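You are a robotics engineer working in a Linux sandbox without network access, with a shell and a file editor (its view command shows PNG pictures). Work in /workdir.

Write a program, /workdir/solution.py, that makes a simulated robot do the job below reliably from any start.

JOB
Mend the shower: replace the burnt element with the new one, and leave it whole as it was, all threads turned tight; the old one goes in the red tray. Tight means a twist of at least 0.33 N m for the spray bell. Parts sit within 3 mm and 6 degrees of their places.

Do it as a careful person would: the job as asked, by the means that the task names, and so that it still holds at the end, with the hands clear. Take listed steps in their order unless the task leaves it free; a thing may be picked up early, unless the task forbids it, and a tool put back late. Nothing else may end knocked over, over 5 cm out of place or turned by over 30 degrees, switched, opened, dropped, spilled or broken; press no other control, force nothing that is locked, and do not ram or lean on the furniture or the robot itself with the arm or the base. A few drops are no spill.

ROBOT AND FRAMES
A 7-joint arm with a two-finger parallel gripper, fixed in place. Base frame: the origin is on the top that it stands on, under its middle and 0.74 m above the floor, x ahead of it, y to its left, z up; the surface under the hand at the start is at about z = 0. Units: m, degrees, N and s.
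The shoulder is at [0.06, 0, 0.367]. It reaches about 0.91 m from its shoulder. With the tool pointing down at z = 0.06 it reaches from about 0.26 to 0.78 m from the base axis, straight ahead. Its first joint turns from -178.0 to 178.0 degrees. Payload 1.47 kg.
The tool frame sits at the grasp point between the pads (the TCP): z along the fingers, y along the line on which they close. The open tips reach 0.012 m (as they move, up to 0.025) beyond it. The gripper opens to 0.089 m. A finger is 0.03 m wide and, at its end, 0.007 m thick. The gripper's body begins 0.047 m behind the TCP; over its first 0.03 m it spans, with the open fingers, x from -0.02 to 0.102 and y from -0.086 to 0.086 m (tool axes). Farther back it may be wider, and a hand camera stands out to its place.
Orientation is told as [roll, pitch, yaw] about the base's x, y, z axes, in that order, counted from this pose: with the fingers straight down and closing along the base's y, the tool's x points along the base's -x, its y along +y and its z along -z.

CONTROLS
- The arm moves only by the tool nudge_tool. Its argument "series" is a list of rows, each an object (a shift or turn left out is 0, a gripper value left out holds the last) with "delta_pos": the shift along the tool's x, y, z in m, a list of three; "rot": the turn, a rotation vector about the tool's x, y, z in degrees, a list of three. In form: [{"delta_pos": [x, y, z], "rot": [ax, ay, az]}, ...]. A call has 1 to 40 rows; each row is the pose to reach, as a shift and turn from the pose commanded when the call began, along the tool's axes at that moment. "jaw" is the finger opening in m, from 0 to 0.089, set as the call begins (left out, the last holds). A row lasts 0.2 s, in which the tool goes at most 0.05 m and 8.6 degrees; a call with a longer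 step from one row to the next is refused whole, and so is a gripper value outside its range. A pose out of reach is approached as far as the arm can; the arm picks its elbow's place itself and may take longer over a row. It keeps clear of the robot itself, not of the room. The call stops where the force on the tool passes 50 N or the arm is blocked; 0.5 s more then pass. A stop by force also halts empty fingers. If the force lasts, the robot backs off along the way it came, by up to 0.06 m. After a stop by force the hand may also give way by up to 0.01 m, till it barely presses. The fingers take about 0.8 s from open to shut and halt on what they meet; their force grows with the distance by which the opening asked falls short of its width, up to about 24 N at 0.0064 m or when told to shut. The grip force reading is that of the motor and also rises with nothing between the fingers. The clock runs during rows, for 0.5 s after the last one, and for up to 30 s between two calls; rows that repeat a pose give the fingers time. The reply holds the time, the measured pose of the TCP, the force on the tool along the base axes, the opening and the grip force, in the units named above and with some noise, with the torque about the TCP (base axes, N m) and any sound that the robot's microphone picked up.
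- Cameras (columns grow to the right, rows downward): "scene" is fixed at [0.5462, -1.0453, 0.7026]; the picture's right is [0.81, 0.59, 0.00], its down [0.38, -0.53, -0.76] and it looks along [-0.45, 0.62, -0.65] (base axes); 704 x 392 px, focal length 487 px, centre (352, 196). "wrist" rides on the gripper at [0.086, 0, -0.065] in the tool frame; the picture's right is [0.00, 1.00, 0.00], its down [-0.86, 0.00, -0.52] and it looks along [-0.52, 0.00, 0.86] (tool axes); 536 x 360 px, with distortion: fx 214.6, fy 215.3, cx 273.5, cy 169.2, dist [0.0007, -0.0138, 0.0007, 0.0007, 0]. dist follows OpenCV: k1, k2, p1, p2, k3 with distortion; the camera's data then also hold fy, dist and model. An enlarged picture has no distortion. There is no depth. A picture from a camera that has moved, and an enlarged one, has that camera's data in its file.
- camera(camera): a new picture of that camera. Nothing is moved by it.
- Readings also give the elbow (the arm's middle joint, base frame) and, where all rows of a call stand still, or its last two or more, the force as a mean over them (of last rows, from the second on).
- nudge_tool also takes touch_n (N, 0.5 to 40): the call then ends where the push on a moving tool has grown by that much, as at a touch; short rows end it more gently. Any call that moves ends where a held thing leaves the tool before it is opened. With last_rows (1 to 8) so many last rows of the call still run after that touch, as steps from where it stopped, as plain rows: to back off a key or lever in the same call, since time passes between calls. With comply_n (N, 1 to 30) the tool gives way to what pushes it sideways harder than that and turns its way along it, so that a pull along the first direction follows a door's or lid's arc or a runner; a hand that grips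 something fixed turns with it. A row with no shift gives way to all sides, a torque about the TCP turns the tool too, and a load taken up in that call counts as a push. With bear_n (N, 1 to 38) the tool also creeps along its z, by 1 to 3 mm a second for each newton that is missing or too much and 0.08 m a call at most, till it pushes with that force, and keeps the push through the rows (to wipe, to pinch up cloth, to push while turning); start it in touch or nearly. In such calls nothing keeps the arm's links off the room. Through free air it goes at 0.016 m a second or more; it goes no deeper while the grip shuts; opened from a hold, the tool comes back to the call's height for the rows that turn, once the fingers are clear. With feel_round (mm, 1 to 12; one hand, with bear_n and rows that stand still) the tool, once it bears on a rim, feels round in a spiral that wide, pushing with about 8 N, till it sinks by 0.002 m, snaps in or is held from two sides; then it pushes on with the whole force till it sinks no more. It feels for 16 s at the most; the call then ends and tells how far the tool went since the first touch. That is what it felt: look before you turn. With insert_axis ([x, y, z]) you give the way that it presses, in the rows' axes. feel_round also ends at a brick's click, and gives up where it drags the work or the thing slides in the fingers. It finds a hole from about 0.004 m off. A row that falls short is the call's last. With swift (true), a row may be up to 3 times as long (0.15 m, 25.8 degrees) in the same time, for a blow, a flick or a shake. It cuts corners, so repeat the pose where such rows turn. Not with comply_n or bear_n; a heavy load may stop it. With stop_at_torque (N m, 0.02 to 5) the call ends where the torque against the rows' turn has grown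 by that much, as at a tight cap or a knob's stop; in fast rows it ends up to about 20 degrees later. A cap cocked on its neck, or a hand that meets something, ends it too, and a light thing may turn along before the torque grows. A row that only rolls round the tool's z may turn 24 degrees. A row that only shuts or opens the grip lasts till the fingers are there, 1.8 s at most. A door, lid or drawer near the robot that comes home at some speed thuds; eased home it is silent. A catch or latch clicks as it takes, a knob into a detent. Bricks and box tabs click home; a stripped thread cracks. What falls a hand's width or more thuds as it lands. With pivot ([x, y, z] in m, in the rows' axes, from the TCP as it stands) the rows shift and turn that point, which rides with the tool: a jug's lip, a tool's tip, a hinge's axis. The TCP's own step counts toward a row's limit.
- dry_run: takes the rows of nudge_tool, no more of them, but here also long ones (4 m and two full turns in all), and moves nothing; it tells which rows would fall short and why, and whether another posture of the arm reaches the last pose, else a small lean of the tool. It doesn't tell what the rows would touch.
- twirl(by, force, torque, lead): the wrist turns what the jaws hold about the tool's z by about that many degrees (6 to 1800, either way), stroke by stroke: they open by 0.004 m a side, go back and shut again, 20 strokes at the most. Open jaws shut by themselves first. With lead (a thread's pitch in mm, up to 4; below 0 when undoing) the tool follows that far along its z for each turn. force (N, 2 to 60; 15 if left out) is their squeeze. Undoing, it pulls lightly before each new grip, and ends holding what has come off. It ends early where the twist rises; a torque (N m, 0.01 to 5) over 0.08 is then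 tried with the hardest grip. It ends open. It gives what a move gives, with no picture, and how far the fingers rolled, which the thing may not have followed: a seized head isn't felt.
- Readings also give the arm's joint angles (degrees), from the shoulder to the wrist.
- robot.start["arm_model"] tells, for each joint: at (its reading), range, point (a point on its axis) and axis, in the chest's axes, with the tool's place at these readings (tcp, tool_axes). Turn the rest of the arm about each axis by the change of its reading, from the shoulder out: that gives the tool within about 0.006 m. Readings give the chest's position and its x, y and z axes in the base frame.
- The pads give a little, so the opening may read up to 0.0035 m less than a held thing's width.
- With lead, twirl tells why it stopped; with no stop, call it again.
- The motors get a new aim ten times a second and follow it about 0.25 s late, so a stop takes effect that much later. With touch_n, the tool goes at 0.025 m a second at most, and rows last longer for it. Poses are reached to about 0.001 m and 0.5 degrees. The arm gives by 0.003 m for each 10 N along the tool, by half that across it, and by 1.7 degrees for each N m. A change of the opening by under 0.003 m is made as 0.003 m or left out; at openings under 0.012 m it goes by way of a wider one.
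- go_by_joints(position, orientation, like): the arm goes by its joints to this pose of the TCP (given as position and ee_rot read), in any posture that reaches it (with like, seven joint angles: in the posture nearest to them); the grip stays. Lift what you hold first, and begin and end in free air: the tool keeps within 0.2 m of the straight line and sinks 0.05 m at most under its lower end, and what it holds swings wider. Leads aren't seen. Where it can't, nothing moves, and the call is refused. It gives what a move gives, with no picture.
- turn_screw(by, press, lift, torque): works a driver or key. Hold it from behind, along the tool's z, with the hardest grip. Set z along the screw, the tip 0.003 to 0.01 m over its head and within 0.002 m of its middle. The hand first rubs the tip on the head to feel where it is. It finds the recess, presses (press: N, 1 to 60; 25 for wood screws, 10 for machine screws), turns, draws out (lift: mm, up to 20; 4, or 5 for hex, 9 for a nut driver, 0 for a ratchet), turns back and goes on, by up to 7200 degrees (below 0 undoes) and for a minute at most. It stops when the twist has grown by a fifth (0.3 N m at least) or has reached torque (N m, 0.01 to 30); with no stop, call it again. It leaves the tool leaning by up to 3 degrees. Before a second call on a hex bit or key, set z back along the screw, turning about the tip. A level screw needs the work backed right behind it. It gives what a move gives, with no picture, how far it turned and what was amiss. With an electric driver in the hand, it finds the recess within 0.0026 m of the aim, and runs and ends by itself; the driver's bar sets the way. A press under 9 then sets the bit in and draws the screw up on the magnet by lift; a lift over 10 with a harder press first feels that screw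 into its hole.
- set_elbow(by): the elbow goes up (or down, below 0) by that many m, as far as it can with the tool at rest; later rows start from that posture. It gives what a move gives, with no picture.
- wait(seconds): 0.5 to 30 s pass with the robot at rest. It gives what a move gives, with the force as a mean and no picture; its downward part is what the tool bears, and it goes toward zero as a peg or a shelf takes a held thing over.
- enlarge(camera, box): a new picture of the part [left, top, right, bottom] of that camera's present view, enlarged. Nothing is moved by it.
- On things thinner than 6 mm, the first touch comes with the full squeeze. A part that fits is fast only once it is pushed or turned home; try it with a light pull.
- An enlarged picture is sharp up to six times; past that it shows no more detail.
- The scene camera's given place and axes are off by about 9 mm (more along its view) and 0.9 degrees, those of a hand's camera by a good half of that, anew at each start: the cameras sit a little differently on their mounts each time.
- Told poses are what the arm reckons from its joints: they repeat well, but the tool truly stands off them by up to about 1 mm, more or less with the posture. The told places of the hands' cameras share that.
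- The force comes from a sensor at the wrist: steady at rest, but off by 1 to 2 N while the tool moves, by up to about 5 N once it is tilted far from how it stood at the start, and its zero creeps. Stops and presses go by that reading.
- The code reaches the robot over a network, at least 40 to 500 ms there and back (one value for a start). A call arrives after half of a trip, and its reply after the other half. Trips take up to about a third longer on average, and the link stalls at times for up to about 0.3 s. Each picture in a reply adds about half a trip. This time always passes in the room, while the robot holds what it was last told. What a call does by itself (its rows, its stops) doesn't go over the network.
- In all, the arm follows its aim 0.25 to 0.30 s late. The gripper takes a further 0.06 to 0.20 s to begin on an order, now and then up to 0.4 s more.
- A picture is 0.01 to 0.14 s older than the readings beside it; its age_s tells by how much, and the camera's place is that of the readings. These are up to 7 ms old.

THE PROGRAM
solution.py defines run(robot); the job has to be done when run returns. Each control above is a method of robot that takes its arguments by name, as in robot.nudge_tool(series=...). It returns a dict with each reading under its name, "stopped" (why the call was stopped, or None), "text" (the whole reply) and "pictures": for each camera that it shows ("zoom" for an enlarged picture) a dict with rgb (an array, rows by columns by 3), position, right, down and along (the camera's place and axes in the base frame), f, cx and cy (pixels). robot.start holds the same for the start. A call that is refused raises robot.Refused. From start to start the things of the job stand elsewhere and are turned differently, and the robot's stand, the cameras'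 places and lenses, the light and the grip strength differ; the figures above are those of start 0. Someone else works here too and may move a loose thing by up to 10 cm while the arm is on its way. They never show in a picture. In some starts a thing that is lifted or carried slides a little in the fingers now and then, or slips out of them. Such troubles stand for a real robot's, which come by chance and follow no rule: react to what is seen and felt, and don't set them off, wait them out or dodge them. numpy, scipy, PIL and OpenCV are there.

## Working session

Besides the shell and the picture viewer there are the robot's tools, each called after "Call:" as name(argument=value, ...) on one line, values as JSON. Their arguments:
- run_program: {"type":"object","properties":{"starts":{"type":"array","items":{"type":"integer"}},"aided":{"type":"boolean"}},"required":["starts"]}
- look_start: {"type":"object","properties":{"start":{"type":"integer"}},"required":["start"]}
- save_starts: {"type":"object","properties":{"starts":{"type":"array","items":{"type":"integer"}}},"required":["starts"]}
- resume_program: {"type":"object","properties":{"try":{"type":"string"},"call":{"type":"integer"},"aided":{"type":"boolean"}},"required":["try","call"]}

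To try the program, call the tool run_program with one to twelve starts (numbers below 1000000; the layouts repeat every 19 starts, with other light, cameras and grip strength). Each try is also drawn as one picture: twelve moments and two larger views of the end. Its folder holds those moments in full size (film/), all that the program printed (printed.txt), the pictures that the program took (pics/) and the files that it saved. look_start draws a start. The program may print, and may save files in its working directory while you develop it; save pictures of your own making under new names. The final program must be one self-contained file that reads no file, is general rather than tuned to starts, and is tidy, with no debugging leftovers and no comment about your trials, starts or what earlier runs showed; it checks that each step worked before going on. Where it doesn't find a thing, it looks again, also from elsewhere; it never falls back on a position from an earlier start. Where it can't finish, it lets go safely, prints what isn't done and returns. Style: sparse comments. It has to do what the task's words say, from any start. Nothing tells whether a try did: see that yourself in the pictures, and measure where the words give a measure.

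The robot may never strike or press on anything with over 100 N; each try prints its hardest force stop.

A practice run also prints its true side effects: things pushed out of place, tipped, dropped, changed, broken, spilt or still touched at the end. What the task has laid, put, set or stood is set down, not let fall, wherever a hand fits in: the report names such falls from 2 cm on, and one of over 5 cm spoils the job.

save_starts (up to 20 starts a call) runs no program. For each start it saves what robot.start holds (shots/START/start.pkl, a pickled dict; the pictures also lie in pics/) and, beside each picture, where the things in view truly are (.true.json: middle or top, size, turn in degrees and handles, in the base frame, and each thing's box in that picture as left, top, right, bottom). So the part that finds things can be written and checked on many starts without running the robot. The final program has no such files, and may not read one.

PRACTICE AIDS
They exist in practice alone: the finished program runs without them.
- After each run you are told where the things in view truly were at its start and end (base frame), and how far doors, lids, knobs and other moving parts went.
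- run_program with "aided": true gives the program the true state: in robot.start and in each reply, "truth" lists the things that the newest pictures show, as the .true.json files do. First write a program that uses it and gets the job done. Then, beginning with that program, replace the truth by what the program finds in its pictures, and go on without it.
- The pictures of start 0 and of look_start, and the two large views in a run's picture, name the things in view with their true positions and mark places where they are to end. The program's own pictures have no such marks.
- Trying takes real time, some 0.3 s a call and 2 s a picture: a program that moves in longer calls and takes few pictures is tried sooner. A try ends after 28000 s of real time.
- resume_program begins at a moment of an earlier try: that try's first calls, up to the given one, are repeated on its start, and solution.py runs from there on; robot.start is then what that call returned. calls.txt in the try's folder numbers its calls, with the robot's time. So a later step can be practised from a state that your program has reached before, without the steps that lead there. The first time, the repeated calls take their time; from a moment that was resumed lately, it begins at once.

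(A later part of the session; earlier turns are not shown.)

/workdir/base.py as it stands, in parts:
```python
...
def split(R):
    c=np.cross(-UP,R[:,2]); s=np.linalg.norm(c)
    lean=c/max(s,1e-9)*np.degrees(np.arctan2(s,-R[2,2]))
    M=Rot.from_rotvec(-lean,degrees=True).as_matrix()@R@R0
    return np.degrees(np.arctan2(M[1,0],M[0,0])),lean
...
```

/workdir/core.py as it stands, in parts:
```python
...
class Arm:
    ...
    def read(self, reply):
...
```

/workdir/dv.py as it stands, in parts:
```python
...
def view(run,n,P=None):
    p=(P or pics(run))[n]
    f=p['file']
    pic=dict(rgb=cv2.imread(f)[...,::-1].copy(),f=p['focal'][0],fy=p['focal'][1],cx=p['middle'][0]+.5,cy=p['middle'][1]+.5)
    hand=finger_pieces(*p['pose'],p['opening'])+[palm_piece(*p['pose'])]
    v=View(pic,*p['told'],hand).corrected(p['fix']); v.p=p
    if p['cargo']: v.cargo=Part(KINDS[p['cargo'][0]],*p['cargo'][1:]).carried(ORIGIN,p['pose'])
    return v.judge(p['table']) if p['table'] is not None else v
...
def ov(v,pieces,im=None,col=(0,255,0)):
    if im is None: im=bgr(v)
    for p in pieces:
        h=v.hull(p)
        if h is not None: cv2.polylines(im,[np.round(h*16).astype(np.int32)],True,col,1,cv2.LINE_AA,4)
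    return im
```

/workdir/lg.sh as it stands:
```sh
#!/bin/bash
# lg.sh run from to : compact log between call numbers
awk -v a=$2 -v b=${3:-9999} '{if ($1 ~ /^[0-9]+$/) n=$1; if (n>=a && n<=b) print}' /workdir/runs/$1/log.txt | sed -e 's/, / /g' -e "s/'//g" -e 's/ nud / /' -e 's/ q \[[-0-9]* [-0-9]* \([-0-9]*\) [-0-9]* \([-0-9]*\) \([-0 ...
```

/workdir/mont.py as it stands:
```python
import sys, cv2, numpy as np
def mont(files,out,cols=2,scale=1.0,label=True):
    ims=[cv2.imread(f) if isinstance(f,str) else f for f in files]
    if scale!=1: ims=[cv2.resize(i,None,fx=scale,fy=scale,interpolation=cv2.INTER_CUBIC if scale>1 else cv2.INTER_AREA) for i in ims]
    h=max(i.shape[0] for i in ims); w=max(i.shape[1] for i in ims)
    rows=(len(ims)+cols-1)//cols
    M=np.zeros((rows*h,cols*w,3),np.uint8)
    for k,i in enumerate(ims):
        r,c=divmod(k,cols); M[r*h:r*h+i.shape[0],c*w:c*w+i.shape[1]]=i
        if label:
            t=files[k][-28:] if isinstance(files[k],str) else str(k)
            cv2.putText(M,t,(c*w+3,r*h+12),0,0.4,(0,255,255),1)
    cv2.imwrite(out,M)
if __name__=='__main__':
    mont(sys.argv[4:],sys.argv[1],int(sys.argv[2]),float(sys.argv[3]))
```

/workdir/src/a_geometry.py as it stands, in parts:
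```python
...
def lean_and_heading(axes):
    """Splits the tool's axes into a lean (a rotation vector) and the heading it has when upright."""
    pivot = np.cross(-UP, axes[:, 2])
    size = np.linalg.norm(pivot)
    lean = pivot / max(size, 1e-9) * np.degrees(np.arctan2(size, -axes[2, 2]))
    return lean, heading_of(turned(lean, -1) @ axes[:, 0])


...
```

```bash
cd /workdir && for s in 4 9 8 0; do echo == $s; grep "calibrate" runs/014_start$s/log.txt | tail -1;  grep "fit_blade" runs/014_start$s/log.txt | tail -1; awk '/>> lower_onto/{k++} k=='$([ $s = 8 ] && echo 2 || echo 1)'' runs/014_start$s/log.txt | grep nud | head -7| tail -5 | sed -e 's/, / /g' | cut -c1-125; done; python3 - <<'E'
from dv import *
ims=[]
for s,n in ((4,137),(4,139),(9,112),(9,114),(8,171),(8,173)):
    run=f'014_start{s}'; v=view(run,n); t=v.p['truth']
    print(s,n,[(k[:5],t[k]['centre'],t[k]['yaw'],t[k]['tilt']) for k in t if k[:3] in('new','hea','bur')], v.cargo.centre, lean_and_heading(v.p['pose'][1]))
    ims.append(ov(v,v.cargo.pieces[:1]))
mont(ims,'v/a.png',3)
E
```

```text
== 4
<< calibrate ([-0.0026 -0.0053 -0.0004  0.      0.0043  0.0035],[ 0.184  -0.4525  0.148 ])
<< fit_blade ([ 0.1842 -0.4525  0.    ],133.5000,0.9531)
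141 276.7 nud 2 {'touch_n': 4} [0.1841 -0.4534 0.1256] [-0.1 0.1 133.3] F [0.5 -0.1 -0.1] T 0.01 o 0.0243 q [-16 38 -59 125 4
142 278.1 nud 7 {'touch_n': 4} [0.1849 -0.454 0.1242] [-0.1 0.1 133.3] F [0.7 0.1 -0.2] T 0.0 o 0.0243 q [-16 38 -58 125 49 4
143 279.5 nud 1 {'jaw': 0.0423} [0.1846 -0.453 0.1243] [-0.1 0.1 133.3] F [0.52 0.1 0.29] T 0.01 o 0.0422 q [-16 38 -58 125 4
144 281.1 nud 4  [0.184 -0.4527 0.154] [-0.1 0.1 133.3] F [0.6 0.2 0.3] T -0.01 o 0.0422 q [-13 34 -63 125 44 46 -59] 
145 282.6 nud 4  [0.183 -0.4513 0.1493] [-0.1 0.1 133.8] F [0.5 0.3 0.4] T 0.0 o 0.0422 q [-13 34 -62 126 44 46 -60] 
== 9
<< calibrate ([ 0.0029 -0.0066 -0.0007 -0.0066  0.0028  0.0068],[ 0.2891 -0.4174  0.148 ])
<< fit_blade ([ 0.2895 -0.4178  0.    ],134.2500,0.8342)
116 213.7 nud 2 {'touch_n': 4} [0.2901 -0.418 0.1247] [0.0 -0.3 133.9] F [-0.1 0.1 -0.2] T 0.0 o 0.0244 q [-53 21 -7 126 4 32
117 215.2 nud 6 {'touch_n': 4} [0.2895 -0.4184 0.1208] [0.0 -0.3 133.9] F [0.1 -0.2 -0.6] T 0.0 o 0.0244 q [-53 22 -7 126 5 3
118 216.5 nud 1 {'jaw': 0.0424} [0.2895 -0.4184 0.1208] [0.0 -0.3 134.4] F [-0.09 0.0 -0.13] T 0.0 o 0.0422 q [-53 22 -7 126 
119 218.0 nud 4  [0.2895 -0.4181 0.1516] [0.0 -0.3 134.4] F [-0.1 0.1 -0.2] T 0.0 o 0.0425 q [-53 17 -8 126 4 36 -18] 
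120 219.6 nud 4  [0.2888 -0.417 0.15] [0.2 0.1 134.4] F [-0.3 0.0 0.0] T 0.01 o 0.0422 q [-53 17 -8 127 4 35 -18] 
== 8
<< calibrate ([-0.0013 -0.0037 -0.0036 -0.0041  0.0031  0.0043],[ 0.4496 -0.24    0.148 ])
<< fit_blade ([ 0.4499 -0.2401  0.    ],0.0000,0.9538)
175 310.9 nud 2 {'touch_n': 4} [0.4508 -0.2394 0.1328] [-0.2 0.2 148.2] F [-0.4 0.1 -0.5] T 0.01 o 0.0456 q [1 20 -32 130 20 
176 312.6 nud 7 {'touch_n': 4} [0.4509 -0.2404 0.123] [-0.2 0.2 148.2] F [-0.3 0.4 0.1] T 0.02 o 0.0456 q [0 22 -30 130 21 31
177 313.8 nud 1 {'jaw': 0.0636} [0.4509 -0.2404 0.123] [-0.2 0.2 148.2] F [-0.11 0.19 -0.12] T 0.01 o 0.064 q [0 22 -30 130 2
178 315.3 nud 4  [0.4506 -0.2404 0.1527] [-0.2 0.2 148.2] F [-0.3 0.3 -0.4] T 0.02 o 0.064 q [2 17 -33 130 17 35 -12] 
179 316.5 nud 3  [0.4498 -0.2402 0.1577] [-0.1 -0.2 148.8] F [-0.3 0.1 -0.3] T 0.01 o 0.064 q [2 16 -34 130 15 36 -12] 
== 0
<< calibrate ([ 0.0032  0.     -0.0031 -0.0053 -0.0011 -0.0025],[ 0.2184 -0.4876  0.148 ])
<< fit_blade ([ 0.2185 -0.4878  0.    ],134.2500,0.9534)
140 254.5 nud 2 {'touch_n': 4} [0.2175 -0.4879 0.1242] [-0.1 0.0 134.4] F [-0.1 -0.2 -0.3] T -0.02 o 0.0244 q [-59 26 -12 118
141 256.4 nud 6 {'touch_n': 4} [0.2182 -0.4877 0.112] [0.0 0.1 134.4] F [-0.2 -0.3 0.6] T -0.02 o 0.0244 q [-59 28 -12 118 10
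142 257.4 nud 1 {'jaw': 0.0424} [0.2181 -0.4876 0.1119] [0.0 0.1 134.4] F [-0.15 -0.28 0.07] T -0.02 o 0.0425 q [-59 28 -12 1
143 258.9 nud 4  [0.2181 -0.4868 0.1422] [0.0 0.1 134.4] F [-0.1 -0.1 -0.3] T -0.04 o 0.0425 q [-58 24 -13 118 9 37 -32] 
144 260.2 nud 3  [0.2187 -0.4875 0.1494] [0.0 0.1 134.4] F [-0.4 -0.2 -0.3] T -0.03 o 0.0425 q [-58 23 -13 118 8 38 -32] 
4 137 [('new e', [-0.142, -0.458, 0.054], -54.0, 0), ('heati', [0.0, -0.4, 0.028], -74.0, 0), ('burnt', [0.263, -0.632, 0.028], -45.0, 0)] [-0.1416 -0.4586  0.0541] (array([-0.0442, -0.2794,  0.    ]), np.float64(-53.999650933440726))
4 139 [('new e', [0.183, -0.452, 0.115], -47.0, 1), ('heati', [0.0, -0.4, 0.028], -74.0, 0), ('burnt', [0.263, -0.632, 0.028], -45.0, 0)] [ 0.1844 -0.4524  0.1183] (array([-0.0042, -0.1414,  0.    ]), np.float64(-46.69991273349309))
9 112 [('new e', [0.287, -0.567, 0.054], -61.0, 0), ('heati', [0.462, -0.46, 0.028], -45.0, 0), ('burnt', [0.383, -0.622, 0.028], -49.0, 0)] [ 0.2862 -0.5684  0.0538] (array([-0.048 ,  0.0877,  0.    ]), np.float64(-61.30000000000002))
9 114 [('new e', [0.29, -0.415, 0.117], -46.0, 0), ('heati', [0.462, -0.46, 0.028], -45.0, 0), ('burnt', [0.383, -0.622, 0.028], -49.0, 0)] [ 0.2893 -0.4162  0.117 ] (array([ 0.2855,  0.136 , -0.    ]), np.float64(-46.100261800052365))
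8 171 [('new e', [0.45, -0.24, 0.086], 0.0, 0), ('heati', [0.28, -0.319, 0.058], -30.0, 0), ('burnt', [0.723, -0.222, 0.028], 0.0, 0)] [ 0.2794 -0.3187  0.0578] (array([-0.026, -0.139,  0.   ]), np.float64(-55.599912733493106))
8 173 [('new e', [0.45, -0.24, 0.086], 0.0, 0), ('heati', [0.451, -0.24, 0.156], -6.0, 0), ('burnt', [0.723, -0.222, 0.028], 0.0, 0)] [ 0.4498 -0.2396  0.1562] (array([ 0.0125, -0.3603,  0.    ]), np.float64(-31.69947639949652))
```

View /workdir/v/a.png

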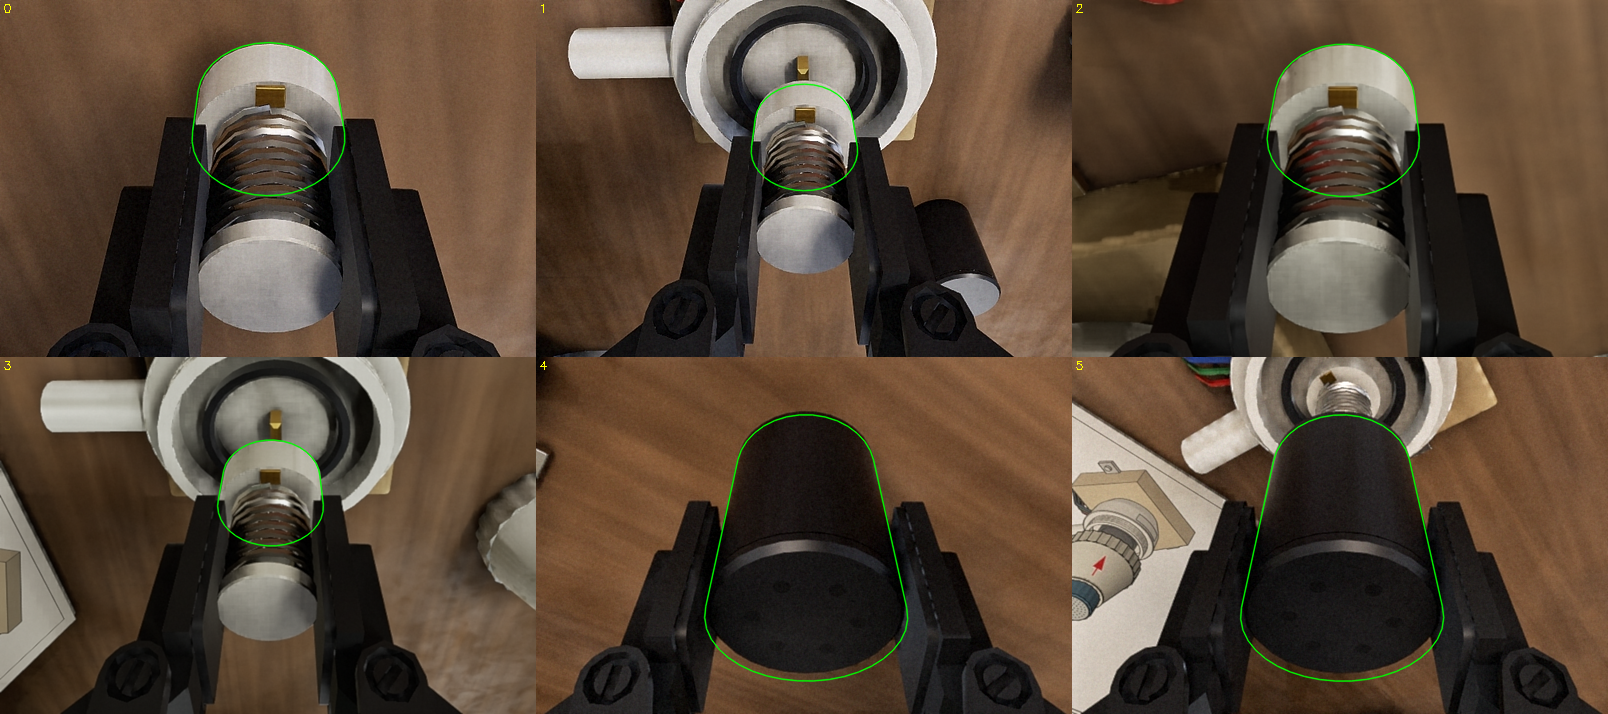

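Call:
run_program(starts=[1,2,3,5,10,12,13,14,15,16,17,18], aided=true)

```text
start 1: the program ran to its end; ended at 464 s after 245 calls; force stops 0; side effects: none; picture: runs/015_start1/film.png
truly, at the start (base frame, m): new element middle [0.324, -0.521, 0.015], turned -179.0 degrees; spray bell middle [0.184, -0.382, 0.105], turned -45.0 degrees; scrap tray top [0.409, -0.603, 0.004], turned -64.0 degrees; shower leaflet middle [0.352, -0.143, 0.133], turned -40.0 degrees; red tray middle [0.409, -0.603, 0.011], turned -64.0 degrees
truly, at the end (base frame, m): spray bell middle [0.184, -0.382, 0.106], turned 151.0 degrees; burnt element middle [0.409, -0.604, 0.028], turned -45.0 degrees; scrap tray top [0.409, -0.603, 0.004], turned -64.0 degrees; shower leaflet middle [0.352, -0.143, 0.133], turned -40.0 degrees; red tray middle [0.409, -0.603, 0.011], turned -64.0 degrees
The shower is mended.

start 2: the program ran to its end; ended at 496 s after 243 calls; force stops 0; side effects: none; picture: runs/015_start2/film.png
truly, at the start (base frame, m): new element middle [0.186, -0.478, 0.015], turned 25.0 degrees; spray bell middle [0.219, -0.346, 0.105], turned -45.0 degrees; scrap tray top [0.392, -0.617, 0.004], turned -42.0 degrees
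truly, at the end (base frame, m): spray bell middle [0.219, -0.346, 0.106], turned 131.0 degrees; burnt element middle [0.391, -0.618, 0.028], turned -45.0 degrees; scrap tray top [0.392, -0.617, 0.004], turned -43.0 degrees; shower leaflet middle [0.423, -0.109, 0.133], turned -52.0 degrees; red tray middle [0.392, -0.617, 0.011], turned -43.0 degrees
The shower is mended.

start 3: the program ran to its end; ended at 472 s after 248 calls; force stops 0; side effects: none; picture: runs/015_start3/film.png
truly, at the start (base frame, m): new element middle [0.4, -0.458, 0.015], turned -123.0 degrees; spray bell middle [0.29, -0.346, 0.105], turned -45.0 degrees; scrap tray top [0.468, -0.585, 0.004], turned -14.0 degrees; shower leaflet middle [0.413, -0.154, 0.133], turned -53.0 degrees
truly, at the end (base frame, m): spray bell middle [0.29, -0.346, 0.106], turned -140.0 degrees; burnt element middle [0.468, -0.589, 0.028], turned -45.0 degrees; scrap tray top [0.468, -0.585, 0.004], turned -14.0 degrees; shower leaflet middle [0.413, -0.154, 0.133], turned -53.0 degrees; red tray middle [0.468, -0.585, 0.011], turned -14.0 degrees
The shower is mended.

start 5: the program ran to its end; ended at 479 s after 247 calls; force stops 0; side effects: none; picture: runs/015_start5/film.png
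truly, at the start (base frame, m): new element middle [0.365, -0.444, 0.015], turned 33.0 degrees; spray bell middle [0.219, -0.417, 0.105], turned -45.0 degrees; scrap tray top [0.25, -0.668, 0.004], turned 6.0 degrees; shower leaflet middle [0.418, -0.216, 0.133], turned -49.0 degrees
truly, at the end (base frame, m): spray bell middle [0.219, -0.417, 0.106], turned -136.0 degrees; burnt element middle [0.25, -0.668, 0.028], turned -45.0 degrees; scrap tray top [0.25, -0.668, 0.004], turned 6.0 degrees; shower leaflet middle [0.418, -0.216, 0.133], turned -49.0 degrees; red tray middle [0.25, -0.668, 0.011], turned 6.0 degrees
The shower is mended.

start 10: the program ran to its end; ended at 517 s after 252 calls; force stops 0; side effects: none; picture: runs/015_start10/film.png
truly, at the start (base frame, m): new element middle [0.526, 0.347, 0.015], turned 17.0 degrees; spray bell middle [0.573, 0.276, 0.105], turned -135.0 degrees; scrap tray top [0.401, 0.106, 0.004], turned 164.0 degrees
truly, at the end (base frame, m): spray bell middle [0.573, 0.276, 0.106], turned 35.0 degrees; burnt element middle [0.403, 0.106, 0.028], turned -135.0 degrees; scrap tray top [0.401, 0.106, 0.004], turned 164.0 degrees; shower leaflet middle [0.704, 0.048, 0.133], turned -143.0 degrees; red tray middle [0.401, 0.106, 0.011], turned 164.0 degrees
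The shower is mended.

start 12: the program ran to its end; ended at 317 s after 186 calls; force stops 0; side effects: none; picture: runs/015_start12/film.png
truly, at the start (base frame, m): new element middle [0.084, -0.481, 0.015], turned -85.0 degrees; spray bell middle [0.149, -0.417, 0.105], turned -45.0 degrees; scrap tray top [0.304, -0.66, 0.004], turned -71.0 degrees; shower leaflet middle [0.33, -0.315, 0.133], turned -46.0 degrees
truly, at the end (base frame, m): heating chamber cover middle [-0.091, -0.335, 0.028], turned -45.0 degrees; new element middle [0.149, -0.417, 0.086], turned -48.0 degrees; spray bell middle [0.1, -0.64, 0.043], turned -5.0 degrees; burnt element middle [0.304, -0.66, 0.028], turned -44.0 degrees; scrap tray top [0.304, -0.66, 0.004], turned -71.0 degrees
[302s c168] SETBACK in take the hand can't get at the cover 
[305s c172] SETBACK in take the hand can't get at the cover 
[308s c176] SETBACK in take the hand can't get at the cover 
[311s c180] SETBACK in take the hand can't get at the cover 
[314s c184] SETBACK in take the hand can't get at the cover 
Stopped: the hand can't get at the cover. Not done: put the cover back, screw the spray bell on tight.

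start 13: the program ran to its end; ended at 493 s after 245 calls; force stops 0; side effects: none; picture: runs/015_start13/film.png
truly, at the start (base frame, m): new element middle [0.302, -0.571, 0.015], turned 149.0 degrees; spray bell middle [0.184, -0.382, 0.105], turned -45.0 degrees; scrap tray top [0.403, -0.628, 0.004], turned -36.0 degrees
truly, at the end (base frame, m): spray bell middle [0.184, -0.382, 0.106], turned -138.0 degrees; burnt element middle [0.405, -0.629, 0.028], turned -41.0 degrees; scrap tray top [0.403, -0.628, 0.004], turned -36.0 degrees; shower leaflet middle [0.439, -0.289, 0.133], turned -44.0 degrees; red tray middle [0.403, -0.628, 0.011], turned -36.0 degrees
The shower is mended.

start 14: the program ran to its end; ended at 605 s after 327 calls; force stops 0; side effects: none; picture: runs/015_start14/film.png
truly, at the start (base frame, m): new element middle [0.277, -0.517, 0.015], turned 26.0 degrees; spray bell middle [0.255, -0.382, 0.105], turned -45.0 degrees; scrap tray top [0.414, -0.548, 0.004], turned -54.0 degrees
truly, at the end (base frame, m): spray bell middle [0.255, -0.382, 0.106], turned -132.0 degrees; burnt element middle [0.414, -0.547, 0.028], turned -45.0 degrees; scrap tray top [0.414, -0.548, 0.004], turned -54.0 degrees; red tray middle [0.414, -0.548, 0.011], turned -54.0 degrees; shower leaflet middle [0.552, -0.261, 0.133], turned -29.0 degrees
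[145s c72] SETBACK in set_down the cover slipped out of the fingers <cover [  59.4 -360.5   57.7] t0 h-63>
[343s c189] SETBACK in set_down the place for the cover isn't as it was seen 
[353s c193] SETBACK in set_down the place for the cover isn't as it was seen 
[465s c262] SETBACK in take the spray bell slipped out of the fingers <spray bell [ 101.4 -502.2   72.8] t0 h-6>
The shower is mended.

start 15: the program ran to its end; ended at 460 s after 247 calls; force stops 0; side effects: none; picture: runs/015_start15/film.png
truly, at the start (base frame, m): new element middle [0.307, -0.47, 0.015], turned -58.0 degrees; spray bell middle [0.219, -0.417, 0.105], turned -45.0 degrees; scrap tray top [0.372, -0.574, 0.004], turned 43.0 degrees; shower leaflet middle [0.47, -0.315, 0.133], turned -33.0 degrees
truly, at the end (base frame, m): spray bell middle [0.219, -0.417, 0.106], turned 154.0 degrees; burnt element middle [0.373, -0.575, 0.028], turned -45.0 degrees; scrap tray top [0.372, -0.574, 0.004], turned 43.0 degrees; shower leaflet middle [0.47, -0.315, 0.133], turned -33.0 degrees; red tray middle [0.372, -0.574, 0.011], turned 43.0 degrees
The shower is mended.

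start 16: the program ran to its end; ended at 489 s after 252 calls; force stops 0; side effects: none; picture: runs/015_start16/film.png
truly, at the start (base frame, m): new element middle [0.657, -0.197, 0.015], turned 107.0 degrees; spray bell middle [0.5, -0.24, 0.105], turned 0.0 degrees; scrap tray top [0.821, -0.168, 0.004], turned -24.0 degrees
truly, at the end (base frame, m): spray bell middle [0.5, -0.24, 0.106], turned -96.0 degrees; burnt element middle [0.83, -0.169, 0.028], turned 3.0 degrees; scrap tray top [0.821, -0.168, 0.004], turned -24.0 degrees; shower leaflet middle [0.571, 0.021, 0.133], turned -2.0 degrees; red tray middle [0.821, -0.168, 0.011], turned -24.0 degrees
[236s c120] SETBACK in take the new element is no longer where it was seen 
The shower is mended.

start 17: the program ran to its end; ended at 460 s after 245 calls; force stops 0; side effects: none; picture: runs/015_start17/film.png
truly, at the start (base frame, m): new element middle [0.345, -0.505, 0.015], turned -156.0 degrees; spray bell middle [0.149, -0.417, 0.105], turned -45.0 degrees; scrap tray top [0.245, -0.598, 0.004], turned -26.0 degrees
truly, at the end (base frame, m): spray bell middle [0.149, -0.417, 0.106], turned -145.0 degrees; burnt element middle [0.245, -0.599, 0.028], turned -45.0 degrees; scrap tray top [0.245, -0.599, 0.004], turned -26.0 degrees; shower leaflet middle [0.337, -0.268, 0.133], turned -41.0 degrees; red tray middle [0.245, -0.599, 0.011], turned -26.0 degrees
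The shower is mended.

start 18: the program ran to its end; ended at 503 s after 246 calls; force stops 0; side effects: none; picture: runs/015_start18/film.png
truly, at the start (base frame, m): new element middle [0.337, -0.564, 0.015], turned 170.0 degrees; spray bell middle [0.29, -0.346, 0.105], turned -45.0 degrees; scrap tray top [0.454, -0.45, 0.004], turned 4.0 degrees
truly, at the end (base frame, m): spray bell middle [0.29, -0.346, 0.106], turned -137.0 degrees; burnt element middle [0.456, -0.45, 0.028], turned -45.0 degrees; scrap tray top [0.454, -0.45, 0.004], turned 4.0 degrees; red tray middle [0.454, -0.45, 0.011], turned 4.0 degrees; shower leaflet middle [0.586, -0.243, 0.133], turned -38.0 degrees
The shower is mended.
```

```bash
cd /workdir; ls runs | tail -12; cat > stats.py <<'E'
import sys,re,glob,pickle,numpy as np
for d in sorted(glob.glob(f'runs/{sys.argv[1]}_start*'),key=lambda s:int(s.split('start')[1])):
    L=open(d+'/log.txt').read().split('\n')
    tops=[round(float(l.split()[2])*1000,1) for l in L if l.startswith('<< touch_top')]
    fr=[l.split()[0] for l in L if 'feel_round' in l]
    snap=[re.search(r'F \[.*?, .*?, (.*?)\]',l)[1] for l in L if 'snap' in l and ' F ' in l]
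    heard=set(m for l in L for m in re.findall(r'heard: (\w+)',l))
    T=[float(re.search(r' T (\S+)',l)[1]) for l in L if ' T ' in l and ' nud ' in l]
    i=max([k for k,l in enumerate(L) if l.startswith('>> tighten')],default=None)
    tw=None
    if i:
        tw=[float(re.search(r' T (\S+)',l)[1]) for l in L[i:] if ' T ' in l and ' nud ' in l]; tw=max(tw)
    print(d[5:],'tops',tops,'round',fr,'snap',snap,heard-{'snap'},'twist',tw,'Tmin',min(T),'gbj',sum(' go_ ' in l for l in L),'strokes',sum('stop_at_torque' in l for l in L))
E
python3 stats.py 015; W=170 ./lg.sh 015_start12 58 78 | grep -v "fit_part"; W=170 ./lg.sh 015_start12 163 172
```

```text
015_start1
015_start10
015_start12
015_start13
015_start14
015_start15
015_start16
015_start17
015_start18
015_start2
015_start3
015_start5
015_start1 tops [0.4, -0.3, 0.0, 1.2, -0.1, -0.4, 9.3, 0.3] round ['147'] snap ['15.69'] {'pop'} twist 0.47 Tmin -0.16 gbj 0 strokes 4
015_start2 tops [0.1, -0.5, 0.0, 1.0, -0.1, -0.1, 9.2, 0.3] round [] snap ['15.26'] {'pop'} twist 0.48 Tmin -0.13 gbj 0 strokes 4
015_start3 tops [0.2, -0.4, 0.1, 1.2, 0.0, -0.3, 9.2, 0.2] round [] snap ['19.59'] {'pop'} twist 0.49 Tmin -0.16 gbj 0 strokes 4
015_start5 tops [0.3, 0.0, 0.1, 1.4, 0.2, -0.3, 9.4, 0.6] round [] snap ['16.52'] {'pop'} twist 0.51 Tmin -0.2 gbj 0 strokes 4
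015_start10 tops [0.3, -0.5, 0.0, 1.0, -0.2, -0.4, 9.2, 0.2] round [] snap ['17.68'] {'pop'} twist 0.46 Tmin -0.18 gbj 0 strokes 4
015_start12 tops [0.4, 0.0, 0.2, 1.2, 0.1] round ['147'] snap ['18.53'] {'pop'} twist None Tmin -0.29 gbj 0 strokes 0
015_start13 tops [0.0, -0.3, -0.2, 1.2, 0.1, -0.3, 9.3, 0.2] round [] snap ['18.28'] {'pop'} twist 0.5 Tmin -0.21 gbj 0 strokes 4
015_start14 tops [0.5, 0.2, 0.3, 1.5, 0.4, 0.1, 9.5, 0.5] round ['146'] snap ['17.14'] {'pop'} twist 0.5 Tmin -0.2 gbj 0 strokes 4
015_start15 tops [0.7, 0.2, 0.4, 1.8, 0.5, 0.2, 9.6, 0.8] round [] snap ['17.47'] {'pop'} twist 0.51 Tmin -0.16 gbj 0 strokes 4
015_start16 tops [0.2, -0.3, 0.1, 1.3, 0.1, -0.3, 9.3, 0.4] round [] snap ['16.67'] {'pop'} twist 0.5 Tmin -0.19 gbj 0 strokes 4
015_start17 tops [0.6, 0.2, 0.6, 1.5, 0.2, 0.2, 9.6, 0.6] round [] snap ['15.61'] {'pop'} twist 0.51 Tmin -0.2 gbj 0 strokes 4
015_start18 tops [0.3, -0.2, 0.4, 1.5, 0.2, -0.1, 9.5, 0.3] round [] snap ['18.84'] {'pop'} twist 0.49 Tmin -0.2 gbj 0 strokes 4
58 enlarge {camera: wrist box: [69 23 471 293]}
<< inspect <spray bell [ 100.  -641.6   43. ] t0 h-0>
<< set_down <spray bell [ 100.  -641.6   43. ] t0 h-0>
<< park <spray bell [ 100.  -641.6   43. ] t0 h-0>
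>> set_aside cover
>> take_off cover
>> feel_top cover 0.0060
>> touch_top cover 0.0060
59 109.5 10  [0.1491 -0.4169 0.1516] [0.2 -0.1 -117.8] F [0.0 0.1 0.1] T -0.01 o 0.0709 q -10,3,32,-142 
60 111.1 1 {jaw: 0.0} [0.149 -0.4171 0.1514] [0.2 -0.1 -117.8] F [0.04 0.02 0.02] T -0.02 o 0.0 q -10,3,32,-142 
61 112.8 5 {touch_n: 3.0} [0.1487 -0.4172 0.1424] [0.2 -0.1 -117.8] F [0.1 0.2 0.6] T -0.01 o 0.0 q -10,4,30,-143 S 5: touch; the commanded pose now lies on the rows line
<< touch_top 0.0000
62 113.8 2  [0.1487 -0.4165 0.1573] [0.2 -0.1 -117.8] F [0.0 0.0 -0.1] T -0.01 o 0.0 q -10,3,33,-142 
<< feel_top 0.0000
>> grip_seated cover 0.0000 -0.0000
63 118.5 20  [0.1491 -0.4169 0.1561] [0.0 0.0 102.1] F [-0.1 0.0 -0.1] T 0.0 o 0.0 q -26,8,33,-6 
>> close_on <cover [ 149.2 -416.8   90. ] t0 h0> <grasp w0.0455 o0.066 c0.00 spin0 lean0>
64 120.1 1 {jaw: 0.0655} [0.1491 -0.4169 0.156] [0.0 0.0 102.1] F [-0.07 -0.03 0.0] T 0.0 o 0.0655 q -26,8,33,-6 
65 121.0 2  [0.149 -0.4172 0.1496] [0.0 0.0 102.1] F [0.1 0.0 0.0] T 0.0 o 0.0655 q -26,9,32,-7 
66 124.0 12 {touch_n: 6} [0.1492 -0.4166 0.1159] [0.0 0.0 102.1] F [0.0 0.1 -0.1] T -0.01 o 0.0655 q -23,15,27,-11 
67 125.8 1 {jaw: 0.0} [0.1491 -0.4166 0.1159] [0.0 0.0 102.1] F [-0.05 -0.08 0.11] T -0.01 o 0.0461 q -23,15,27,-11 
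68 127.6 6  [0.1491 -0.4165 0.1285] [0.0 0.0 102.1] F [0.1 -0.1 -0.4] T -0.01 o 0.0461 q -25,13,29,-9 
69 129.7 7  [0.1487 -0.4166 0.1911] [0.0 0.0 102.1] F [0.2 -0.1 -0.3] T -0.01 o 0.0461 q -28,3,39,-2 
<< take_off True
>> park
>> set_down ([-0.0401 -0.4197  0.0539],.)
70 131.9 8  [-0.0405 -0.4204 0.1907] [0.0 0.0 102.1] F [0.2 -0.1 -0.3] T -0.01 o 0.0461 q -40,7,39,-30 
71 140.3 40 {touch_n: 3.0} [-0.0403 -0.4204 0.0541] [0.0 0.1 102.0] F [-0.2 -0.1 0.4] T -0.02 o 0.0461 q -23,32,21,-49 S 39: touch; the commanded pose now lies on the row
>> let_go
72 141.4 1 {jaw: 0.0641} [-0.0403 -0.4204 0.054] [0.0 0.0 102.0] F [-0.03 -0.09 0.09] T -0.01 o 0.0641 q -23,32,21,-49 
73 143.2 6  [-0.0399 -0.4199 0.1039] [0.0 0.0 102.1] F [-0.1 -0.1 0.0] T -0.01 o 0.0641 q -30,24,27,-43 
>> inspect <cover [ -40. -420.   28.] t0 h12>
74 enlarge {camera: wrist box: [144 89 396 258]}
<< inspect <cover [ -40.7 -420.7   28. ] t0 h-0>
<< set_down <cover [ -40.7 -420.7   28. ] t0 h-0>
<< park <cover [ -40.7 -420.7   28. ] t0 h-0>
>> burnt_out
>> find_tray
>> hover [ 0.3037 -0.6584  0.    ] 0.1300
75 147.4 16  [0.3045 -0.6588 0.1296] [0.0 -0.3 110.2] F [0.0 -0.1 -0.1] T -0.01 o 0.0641 q -20,20,66,-7 
76 148.6 1 {jaw: 0.089} [0.3042 -0.6589 0.1294] [0.0 -0.3 110.1] F [-0.03 -0.04 0.0] T -0.01 o 0.0889 q -20,20,66,-7 
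<< hover True
77 enlarge {camera: wrist box: [0 0 536 360]}
<< spot_tray (<tray [ 305. -659.    0.]>,0.7136)
>> take_off burnt element
>> feel_top burnt element 0.0060
>> touch_top burnt element 0.0060
78 151.8 12  [0.1493 -0.4165 0.1435] [-0.2 0.0 102.3] F [0.0 -0.1 -0.1] T -0.01 o 0.0889 q -32,13,31,-10 
163 enlarge {camera: wrist box: [0 0 536 360]}
<< fit_part (<cover [ -39.1 -419.3   28. ] t0 h-0>,0.7532)
<< fit_part (<cover [-356.5   76.4   23. ] t90 h30>,0.0661)
<< fit_part (<cover [-353.2   72.7   23. ] t90 h-153>,0.0751)
<< fit_part (<cover [262.2  30.8  23. ] t90 h42>,0.0312)
>> inspect <cover [ -39.1 -419.3   28. ] t0 h-0>
164 enlarge {camera: wrist box: [173 79 367 209]}
<< fit_part (<cover [ -39.8 -420.7   28. ] t0 h-0>,0.7571)
<< inspect <cover [ -39.8 -420.7   28. ] t0 h-0>
<< find <cover [ -39.8 -420.7   28. ] t0 h-0>
<< upright <cover [ -39.8 -420.7   28. ] t0 h-0>
>> take <cover [ -39.8 -420.7   28. ] t0 h-0> .
165 298.8 5  [-0.0399 -0.4207 0.104] [-0.2 -0.1 76.6] F [0.1 -0.3 0.2] T -0.02 o 0.0889 q -53,46,35,-33 
>> inspect <cover [ -39.8 -420.7   28. ] t0 h-0>
166 enlarge {camera: wrist box: [144 89 396 258]}
<< fit_part (<cover [ -78.6 -353.9   28. ] t0 h-0>,0.7866)
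<< inspect <cover [ -78.6 -353.9   28. ] t0 h-0>
167 301.5 9  [-0.0783 -0.3544 0.1042] [-0.2 0.0 68.6] F [-0.1 -0.3 0.3] T -0.01 o 0.0889 q -58,46,29,-33 
>> inspect <cover [ -78.6 -353.9   28. ] t0 h-0>
168 enlarge {camera: wrist box: [145 90 396 258]}
<< fit_part (<cover [ -89.4 -335.2   28. ] t0 h-0>,0.8650)
<< inspect <cover [ -89.4 -335.2   28. ] t0 h-0>
## SETBACK in take the hand cant get at the cover 
>> free_hand
169 302.9 3  [-0.0786 -0.3535 0.1444] [-0.2 0.0 68.6] F [0.1 -0.3 0.0] T -0.02 o 0.0889 q -74,33,33,-24 
>> cover_on
>> set_aside cover
>> take_off cover
<< take_off False
>> upright cover
>> find cover
>> hover [-0.0894 -0.3352  0.028 ] 0.1300
170 304.6 5  [-0.0886 -0.335 0.2179] [0.1 0.2 66.2] F [0.1 -0.3 0.2] T -0.02 o 0.0889 q -112,31,48,-23 
<< hover True
171 enlarge {camera: wrist box: [0 0 536 360]}
<< fit_part (<cover [ -89.6 -332.2   28. ] t0 h-0>,0.7352)
<< fit_part (<cover [ 164.9 -146.7   23. ] t90 h129>,0.0625)
<< fit_part (<cover [-335.6  111.    23. ] t90 h3>,0.0843)
>> inspect <cover [ -89.6 -332.2   28. ] t0 h-0>
172 enlarge {camera: wrist box: [195 73 349 176]}
<< fit_part (<cover [ -89.6 -334.3   28. ] t0 h-0>,0.7521)
<< inspect <cover [ -89.6 -334.3   28. ] t0 h-0>
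<< find <cover [ -89.6 -334.3   28. ] t0 h-0>
<< upright <cover [ -89.6 -334.3   28. ] t0 h-0>
>> take <cover [ -89.6 -334.3   28. ] t0 h-0> .
## SETBACK in take the hand cant get at the cover 
>> free_hand
```

```bash
cd /workdir && W=175 ./lg.sh 015_start14 68 86 | grep -v "fit_part"; echo ...; W=175 ./lg.sh 015_start14 168 215 | grep -v "fit_part\|enlarge"
```

```text
68 133.1 1 {jaw: 0.0} [0.2539 -0.3827 0.1169] [0.2 0.0 117.1] F [-0.09 0.15 0.06] T -0.01 o 0.0453 q 3,-2,26,2 
69 134.9 6  [0.2548 -0.3825 0.1283] [0.2 0.0 117.1] F [0.2 0.2 -0.4] T -0.03 o 0.0453 q 4,-2,28,1 
70 136.9 7  [0.2547 -0.3824 0.1922] [0.2 0.0 117.1] F [0.0 0.3 -0.2] T -0.01 o 0.0453 q 3,0,39,0 
<< take_off True
>> park
>> set_down ([ 0.06   -0.3601  0.0547],.)
71 139.1 8  [0.0594 -0.3601 0.1925] [0.2 -0.1 117.0] F [0.0 0.1 -0.3] T -0.02 o 0.0453 q -12,-3,37,-24 
72 145.3 40 {touch_n: 3.0} [0.0595 -0.3606 0.0844] [0.2 -0.1 117.0] F [0.1 0.2 -0.1] T -0.01 o 0.024 q -10,7,15,-32 S 29: the held thing left the tool
## SETBACK in set_down the cover slipped out of the fingers <cover [  59.4 -360.5   57.7] t0 h-63>
>> free_hand
73 146.7 4  [0.0602 -0.3602 0.1243] [0.2 -0.1 117.0] F [0.2 0.2 -0.2] T 0.0 o 0.0 q -13,2,23,-28 
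>> set_aside cover
>> take_off cover
<< take_off False
>> burnt_out
>> find_tray
>> hover [ 0.4127 -0.5477  0.    ] 0.1300
74 150.8 16  [0.413 -0.5468 0.1302] [0.0 0.1 122.8] F [0.2 0.3 0.1] T -0.03 o 0.0 q -2,2,52,-1 
75 152.4 1 {jaw: 0.089} [0.4127 -0.5466 0.1299] [0.0 0.0 122.8] F [0.11 0.28 -0.1] T -0.03 o 0.0885 q -2,2,52,-1 
<< hover True
76 enlarge {camera: wrist box: [0 0 536 360]}
<< spot_tray (<tray [ 413. -549.    0.]>,0.6242)
>> take_off burnt element
>> feel_top burnt element 0.0060
>> touch_top burnt element 0.0060
77 155.4 10  [0.2541 -0.3818 0.1428] [-0.2 0.1 117.2] F [0.0 0.2 0.0] T -0.01 o 0.0885 q -6,2,30,-2 
78 157.0 1 {jaw: 0.0} [0.2541 -0.382 0.1429] [-0.2 0.1 116.8] F [0.09 0.23 0.03] T -0.01 o 0.0 q -6,2,30,-1 
79 158.6 5 {touch_n: 3.0} [0.254 -0.3822 0.1347] [-0.1 0.1 116.8] F [0.1 0.5 0.9] T -0.01 o 0.0 q -6,3,29,-2 S 5: touch; the commanded pose now lies on the rows line as far al
<< touch_top 0.0003
80 159.6 2  [0.254 -0.3827 0.1505] [-0.2 0.2 116.8] F [0.0 0.3 -0.2] T -0.02 o 0.0 q -6,2,32,-1 
<< feel_top 0.0003
>> grip_seated burnt element 0.0003 -0.0000
81 160.6 2  [0.2539 -0.3826 0.1503] [-0.2 0.1 116.8] F [0.1 0.3 -0.1] T -0.02 o 0.0 q -6,2,32,-1 
>> close_on <burnt element [ 254.2 -382.5   86.3] t0 h0> <grasp w0.0245 o0.044 c0.00 spin0 lean0>
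82 162.1 1 {jaw: 0.0445} [0.2539 -0.3826 0.1502] [-0.2 0.1 116.8] F [0.08 0.25 -0.12] T -0.02 o 0.0444 q -6,2,32,-1 
83 163.1 2  [0.2539 -0.3828 0.1435] [-0.2 0.1 116.8] F [0.1 0.1 0.0] T -0.01 o 0.0444 q -6,2,30,-2 
84 165.9 11 {touch_n: 6} [0.2547 -0.3818 0.111] [-0.2 0.1 116.8] F [0.3 0.2 0.0] T 0.01 o 0.0444 q -5,4,25,-3 
85 167.1 1 {jaw: 0.0} [0.2542 -0.3823 0.1111] [0.0 0.1 116.8] F [-0.57 -0.14 0.31] T -0.02 o 0.0243 q -6,4,25,-2 
86 168.9 6  [0.2548 -0.3822 0.1226] [0.0 0.1 116.8] F [0.0 0.0 -0.2] T -0.02 o 0.0243 q -6,3,27,-2  heard: pop
...
168 302.1 2  [-0.0325 -0.3985 0.0683] [0.1 0.1 90.1] F [-0.3 0.0 -0.3] T -0.02 o 0.0657 q -13,16,17,-25 
169 304.9 11 {touch_n: 6} [-0.0335 -0.3991 0.0359] [0.1 0.2 90.1] F [0.0 -0.2 0.1] T 0.0 o 0.066 q -9,19,13,-27 
170 306.7 1 {jaw: 0.0} [-0.0335 -0.3988 0.0355] [0.1 0.1 90.1] F [-0.12 0.15 -0.09] T 0.0 o 0.0459 q -9,19,13,-28 
171 308.1 4  [-0.0331 -0.3983 0.0655] [0.1 0.1 90.1] F [-0.1 0.1 -0.6] T -0.01 o 0.0459 q -13,17,17,-25 
<< take <grasp w0.0455 o0.066 c0.00 spin13 lean0>
>> lay_out
>> set_down ([-0.0198 -0.3999  0.0355],.)
172 312.4 15  [-0.02 -0.3999 0.0661] [0.1 -0.2 -161.4] F [-0.1 0.3 -0.4] T -0.02 o 0.0459 q 6,-9,16,-113 
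173 315.4 14 {touch_n: 3.0} [-0.0201 -0.4003 0.0353] [0.1 -0.2 -161.5] F [-0.3 -0.3 0.1] T -0.01 o 0.0459 q 4,-10,12,-111 S 12: touch; the commanded pose now lies on the rows 
>> let_go
174 316.6 1 {jaw: 0.0639} [-0.02 -0.4002 0.0353] [0.1 -0.2 -161.5] F [-0.19 0.06 -0.27] T -0.02 o 0.0636 q 4,-10,12,-111 
175 318.4 6  [-0.0202 -0.4 0.0851] [0.1 -0.2 -161.5] F [0.0 0.2 -0.2] T -0.01 o 0.0636 q 7,-7,19,-113 
>> inspect <cover [ -20. -400.   23.] t90 h19>
<< inspect <cover [ -18.6 -402.9   23. ] t90 h-162>
<< set_down <cover [ -18.6 -402.9   23. ] t90 h-162>
<< lay_out <cover [ -18.6 -402.9   23. ] t90 h-162>
>> find cover
>> hover [-0.0186 -0.4029  0.028 ] 0.1300
177 323.1 19  [-0.0193 -0.4028 0.1581] [-0.1 0.1 78.8] F [-0.3 0.1 -0.4] T -0.01 o 0.0636 q -2,0,32,0 
178 324.4 1 {jaw: 0.089} [-0.0181 -0.4023 0.1583] [-0.1 0.1 78.9] F [-0.14 0.1 -0.39] T -0.01 o 0.0885 q -2,0,32,0 
<< hover True
>> inspect <cover [ -18.7 -403.9   23. ] t90 h-168>
<< inspect <cover [ -18.  -403.9   23. ] t90 h-165>
<< find <cover [ -18.  -403.9   23. ] t90 h-165>
>> take <cover [ -18.  -403.9   23. ] t90 h-165> .
181 327.9 12  [-0.0178 -0.4039 0.0851] [-0.1 0.0 15.0] F [-0.2 0.2 -0.2] T -0.01 o 0.0885 q -1,1,20,63 
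>> inspect <cover [ -18.  -403.9   23. ] t90 h-165>
<< inspect <cover [ -18.  -403.2   23. ] t90 h-160>
>> close_on <cover [ -18.  -403.2   23. ] t90 h-160> <grasp w0.0455 o0.066 c0.00 spin-60 lean0>
183 329.3 1 {jaw: 0.0655} [-0.0177 -0.4038 0.0852] [-0.1 0.0 15.0] F [-0.23 0.22 -0.3] T -0.01 o 0.0657 q -1,1,20,63 
184 330.3 2  [-0.0173 -0.4031 0.0686] [-0.1 0.1 19.6] F [-0.3 0.3 -0.2] T -0.02 o 0.0657 q 0,0,17,58 
185 333.3 12 {touch_n: 6} [-0.0189 -0.4034 0.0349] [-0.1 0.1 19.6] F [-0.3 0.3 -0.2] T -0.01 o 0.0657 q 0,1,12,58 
186 335.1 1 {jaw: 0.0} [-0.0189 -0.4034 0.035] [-0.1 0.1 19.6] F [-0.25 0.27 -0.12] T -0.01 o 0.0444 q 0,1,12,58 
187 336.4 4  [-0.0189 -0.4033 0.0652] [-0.1 0.1 19.6] F [-0.3 0.1 -0.6] T -0.03 o 0.0444 q -1,1,16,58 
<< take <grasp w0.0455 o0.066 c0.00 spin-60 lean0>
>> lay_out
>> set_down ([-0.0191 -0.3997  0.035 ],.)
188 342.4 24  [-0.0192 -0.3999 0.0655] [0.1 -0.1 -161.5] F [-0.1 0.2 -0.3] T -0.02 o 0.0444 q 32,-41,22,-89 
189 343.4 15 {touch_n: 3.0} [-0.0193 -0.4 0.0652] [0.1 -0.1 -161.6] F [-0.2 0.3 -0.5] T -0.01 o 0.0444 q 32,-41,22,-89 S 2: touch; the commanded pose now lies on the rows line
## SETBACK in set_down the place for the cover isnt as it was seen 
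>> free_hand
>> holds_fast
190 344.6 3  [-0.0191 -0.3993 0.069] [0.1 -0.1 -161.6] F [-0.44 0.26 -0.54] T -0.02 o 0.0444 q 33,-40,22,-90 
<< holds_fast False
191 346.0 4  [-0.0188 -0.3992 0.0992] [0.1 -0.1 -161.6] F [-0.3 0.2 -0.5] T -0.01 o 0.0444 q 40,-32,26,-95 
>> park
>> set_down ([ 0.2409 -0.5797  0.035 ],.)
192 349.9 16  [0.2406 -0.5792 0.0994] [0.2 -0.2 -161.5] F [-0.4 0.2 -0.5] T 0.0 o 0.0444 q 35,-35,49,-70 
193 353.3 26 {touch_n: 3.0} [0.2406 -0.5791 0.0631] [0.2 -0.1 -161.5] F [-0.2 0.2 -0.3] T -0.01 o 0.0444 q 32,-37,46,-69 S 14: touch; the commanded pose now lies on the rows l
## SETBACK in set_down the place for the cover isnt as it was seen 
194 354.4 22 {touch_n: 3.0} [0.2408 -0.58 0.0631] [0.2 -0.1 -161.5] F [-0.4 0.3 -0.4] T -0.02 o 0.0444 q 32,-37,46,-69 S 3: touch; the commanded pose now lies on the rows line
>> let_go
195 355.6 1 {jaw: 0.0624} [0.2409 -0.58 0.0631] [0.2 -0.1 -161.5] F [-0.35 0.19 -0.17] T -0.01 o 0.0624 q 32,-37,46,-69 
196 357.4 6  [0.2403 -0.5795 0.1134] [0.2 -0.1 -161.5] F [-0.2 0.2 -0.3] T -0.02 o 0.0627 q 34,-33,50,-71 
>> cover_on
>> set_aside cover
>> take_off cover
<< take_off False
>> upright cover
>> find cover
>> hover [ 0.2399 -0.5804  0.028 ] 0.1300
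197 361.2 15  [0.2402 -0.5802 0.1582] [0.0 0.0 107.1] F [-0.3 0.3 -0.2] T 0.0 o 0.0624 q 20,-16,51,10 
198 362.4 1 {jaw: 0.089} [0.2402 -0.5802 0.1581] [0.0 0.0 107.2] F [-0.28 0.12 -0.23] T -0.01 o 0.0885 q 20,-16,51,10 
<< hover True
>> inspect <cover [ 247.4 -564.8   23. ] t90 h18>
<< inspect <cover [ 247.4 -564.8   23. ] t90 h-159>
<< find <cover [ 247.4 -564.8   23. ] t90 h-159>
>> take <cover [ 247.4 -564.8   23. ] t90 h-159> .
201 366.6 15  [0.2471 -0.5645 0.0854] [-0.2 0.2 21.0] F [-0.3 0.2 -0.4] T -0.02 o 0.0885 q 3,-3,39,89 
>> inspect <cover [ 247.4 -564.8   23. ] t90 h-159>
<< inspect <cover [ 246.6 -564.    23. ] t90 h-160>
>> close_on <cover [ 246.6 -564.    23. ] t90 h-160> <grasp w0.0455 o0.066 c0.00 spin-89 lean0>
203 368.0 1 {jaw: 0.0655} [0.2471 -0.5645 0.0855] [-0.2 0.2 21.0] F [-0.24 0.15 -0.35] T -0.01 o 0.0657 q 3,-3,39,89 
204 369.0 2  [0.2473 -0.5642 0.0686] [-0.2 0.2 19.5] F [-0.2 0.4 -0.3] T -0.01 o 0.0657 q 2,-3,38,91 
205 372.0 12 {touch_n: 6} [0.2464 -0.5636 0.0349] [-0.2 0.2 19.5] F [-0.2 0.2 -0.6] T -0.01 o 0.0657 q 3,-4,34,91 
206 373.8 1 {jaw: 0.0} [0.2464 -0.5637 0.0353] [-0.2 0.2 19.5] F [-0.21 0.28 -0.06] T -0.01 o 0.0444 q 3,-4,34,91 
207 375.2 4  [0.2462 -0.5632 0.065] [-0.2 0.2 19.5] F [-0.3 0.3 -0.6] T -0.01 o 0.0444 q 3,-4,37,91 
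<< take <grasp w0.0455 o0.066 c0.00 spin-89 lean0>
>> lay_out
>> set_down ([ 0.1398 -0.64    0.0354],.)
208 377.5 6  [0.1395 -0.6404 0.0649] [-0.1 -0.1 7.0] F [-0.1 0.4 -0.5] T -0.01 o 0.0444 q 0,0,45,90 
209 380.6 14 {touch_n: 3.0} [0.1393 -0.6408 0.0352] [-0.2 -0.1 7.1] F [0.0 0.6 0.2] T -0.01 o 0.0444 q 0,0,43,90 S 13: touch; the commanded pose now lies on the rows line as f
>> let_go
210 381.6 1 {jaw: 0.0624} [0.1402 -0.6403 0.0354] [-0.2 -0.1 7.1] F [-0.16 0.29 -0.17] T -0.01 o 0.0624 q 0,0,43,90 
211 383.4 6  [0.1397 -0.6396 0.0853] [-0.2 -0.1 7.1] F [-0.3 0.3 -0.2] T -0.02 o 0.0624 q 0,0,47,89 
>> inspect <cover [ 140.  -640.    23.1] t90 h-173>
<< inspect <cover [ 140.7 -641.4   23. ] t90 h-173>
<< set_down <cover [ 140.7 -641.4   23. ] t90 h-173>
<< lay_out <cover [ 140.7 -641.4   23. ] t90 h-173>
>> find cover
>> hover [ 0.1407 -0.6414  0.028 ] 0.1300
213 386.4 10  [0.1409 -0.6413 0.1578] [0.0 0.1 52.1] F [-0.3 0.3 -0.3] T -0.01 o 0.0624 q 7,-6,55,48 
214 387.6 1 {jaw: 0.089} [0.141 -0.6413 0.1578] [0.0 0.1 52.1] F [-0.34 0.22 -0.12] T -0.01 o 0.0888 q 7,-6,55,48 
<< hover True
>> inspect <cover [ 142.9 -641.5   23. ] t90 h-174>
```

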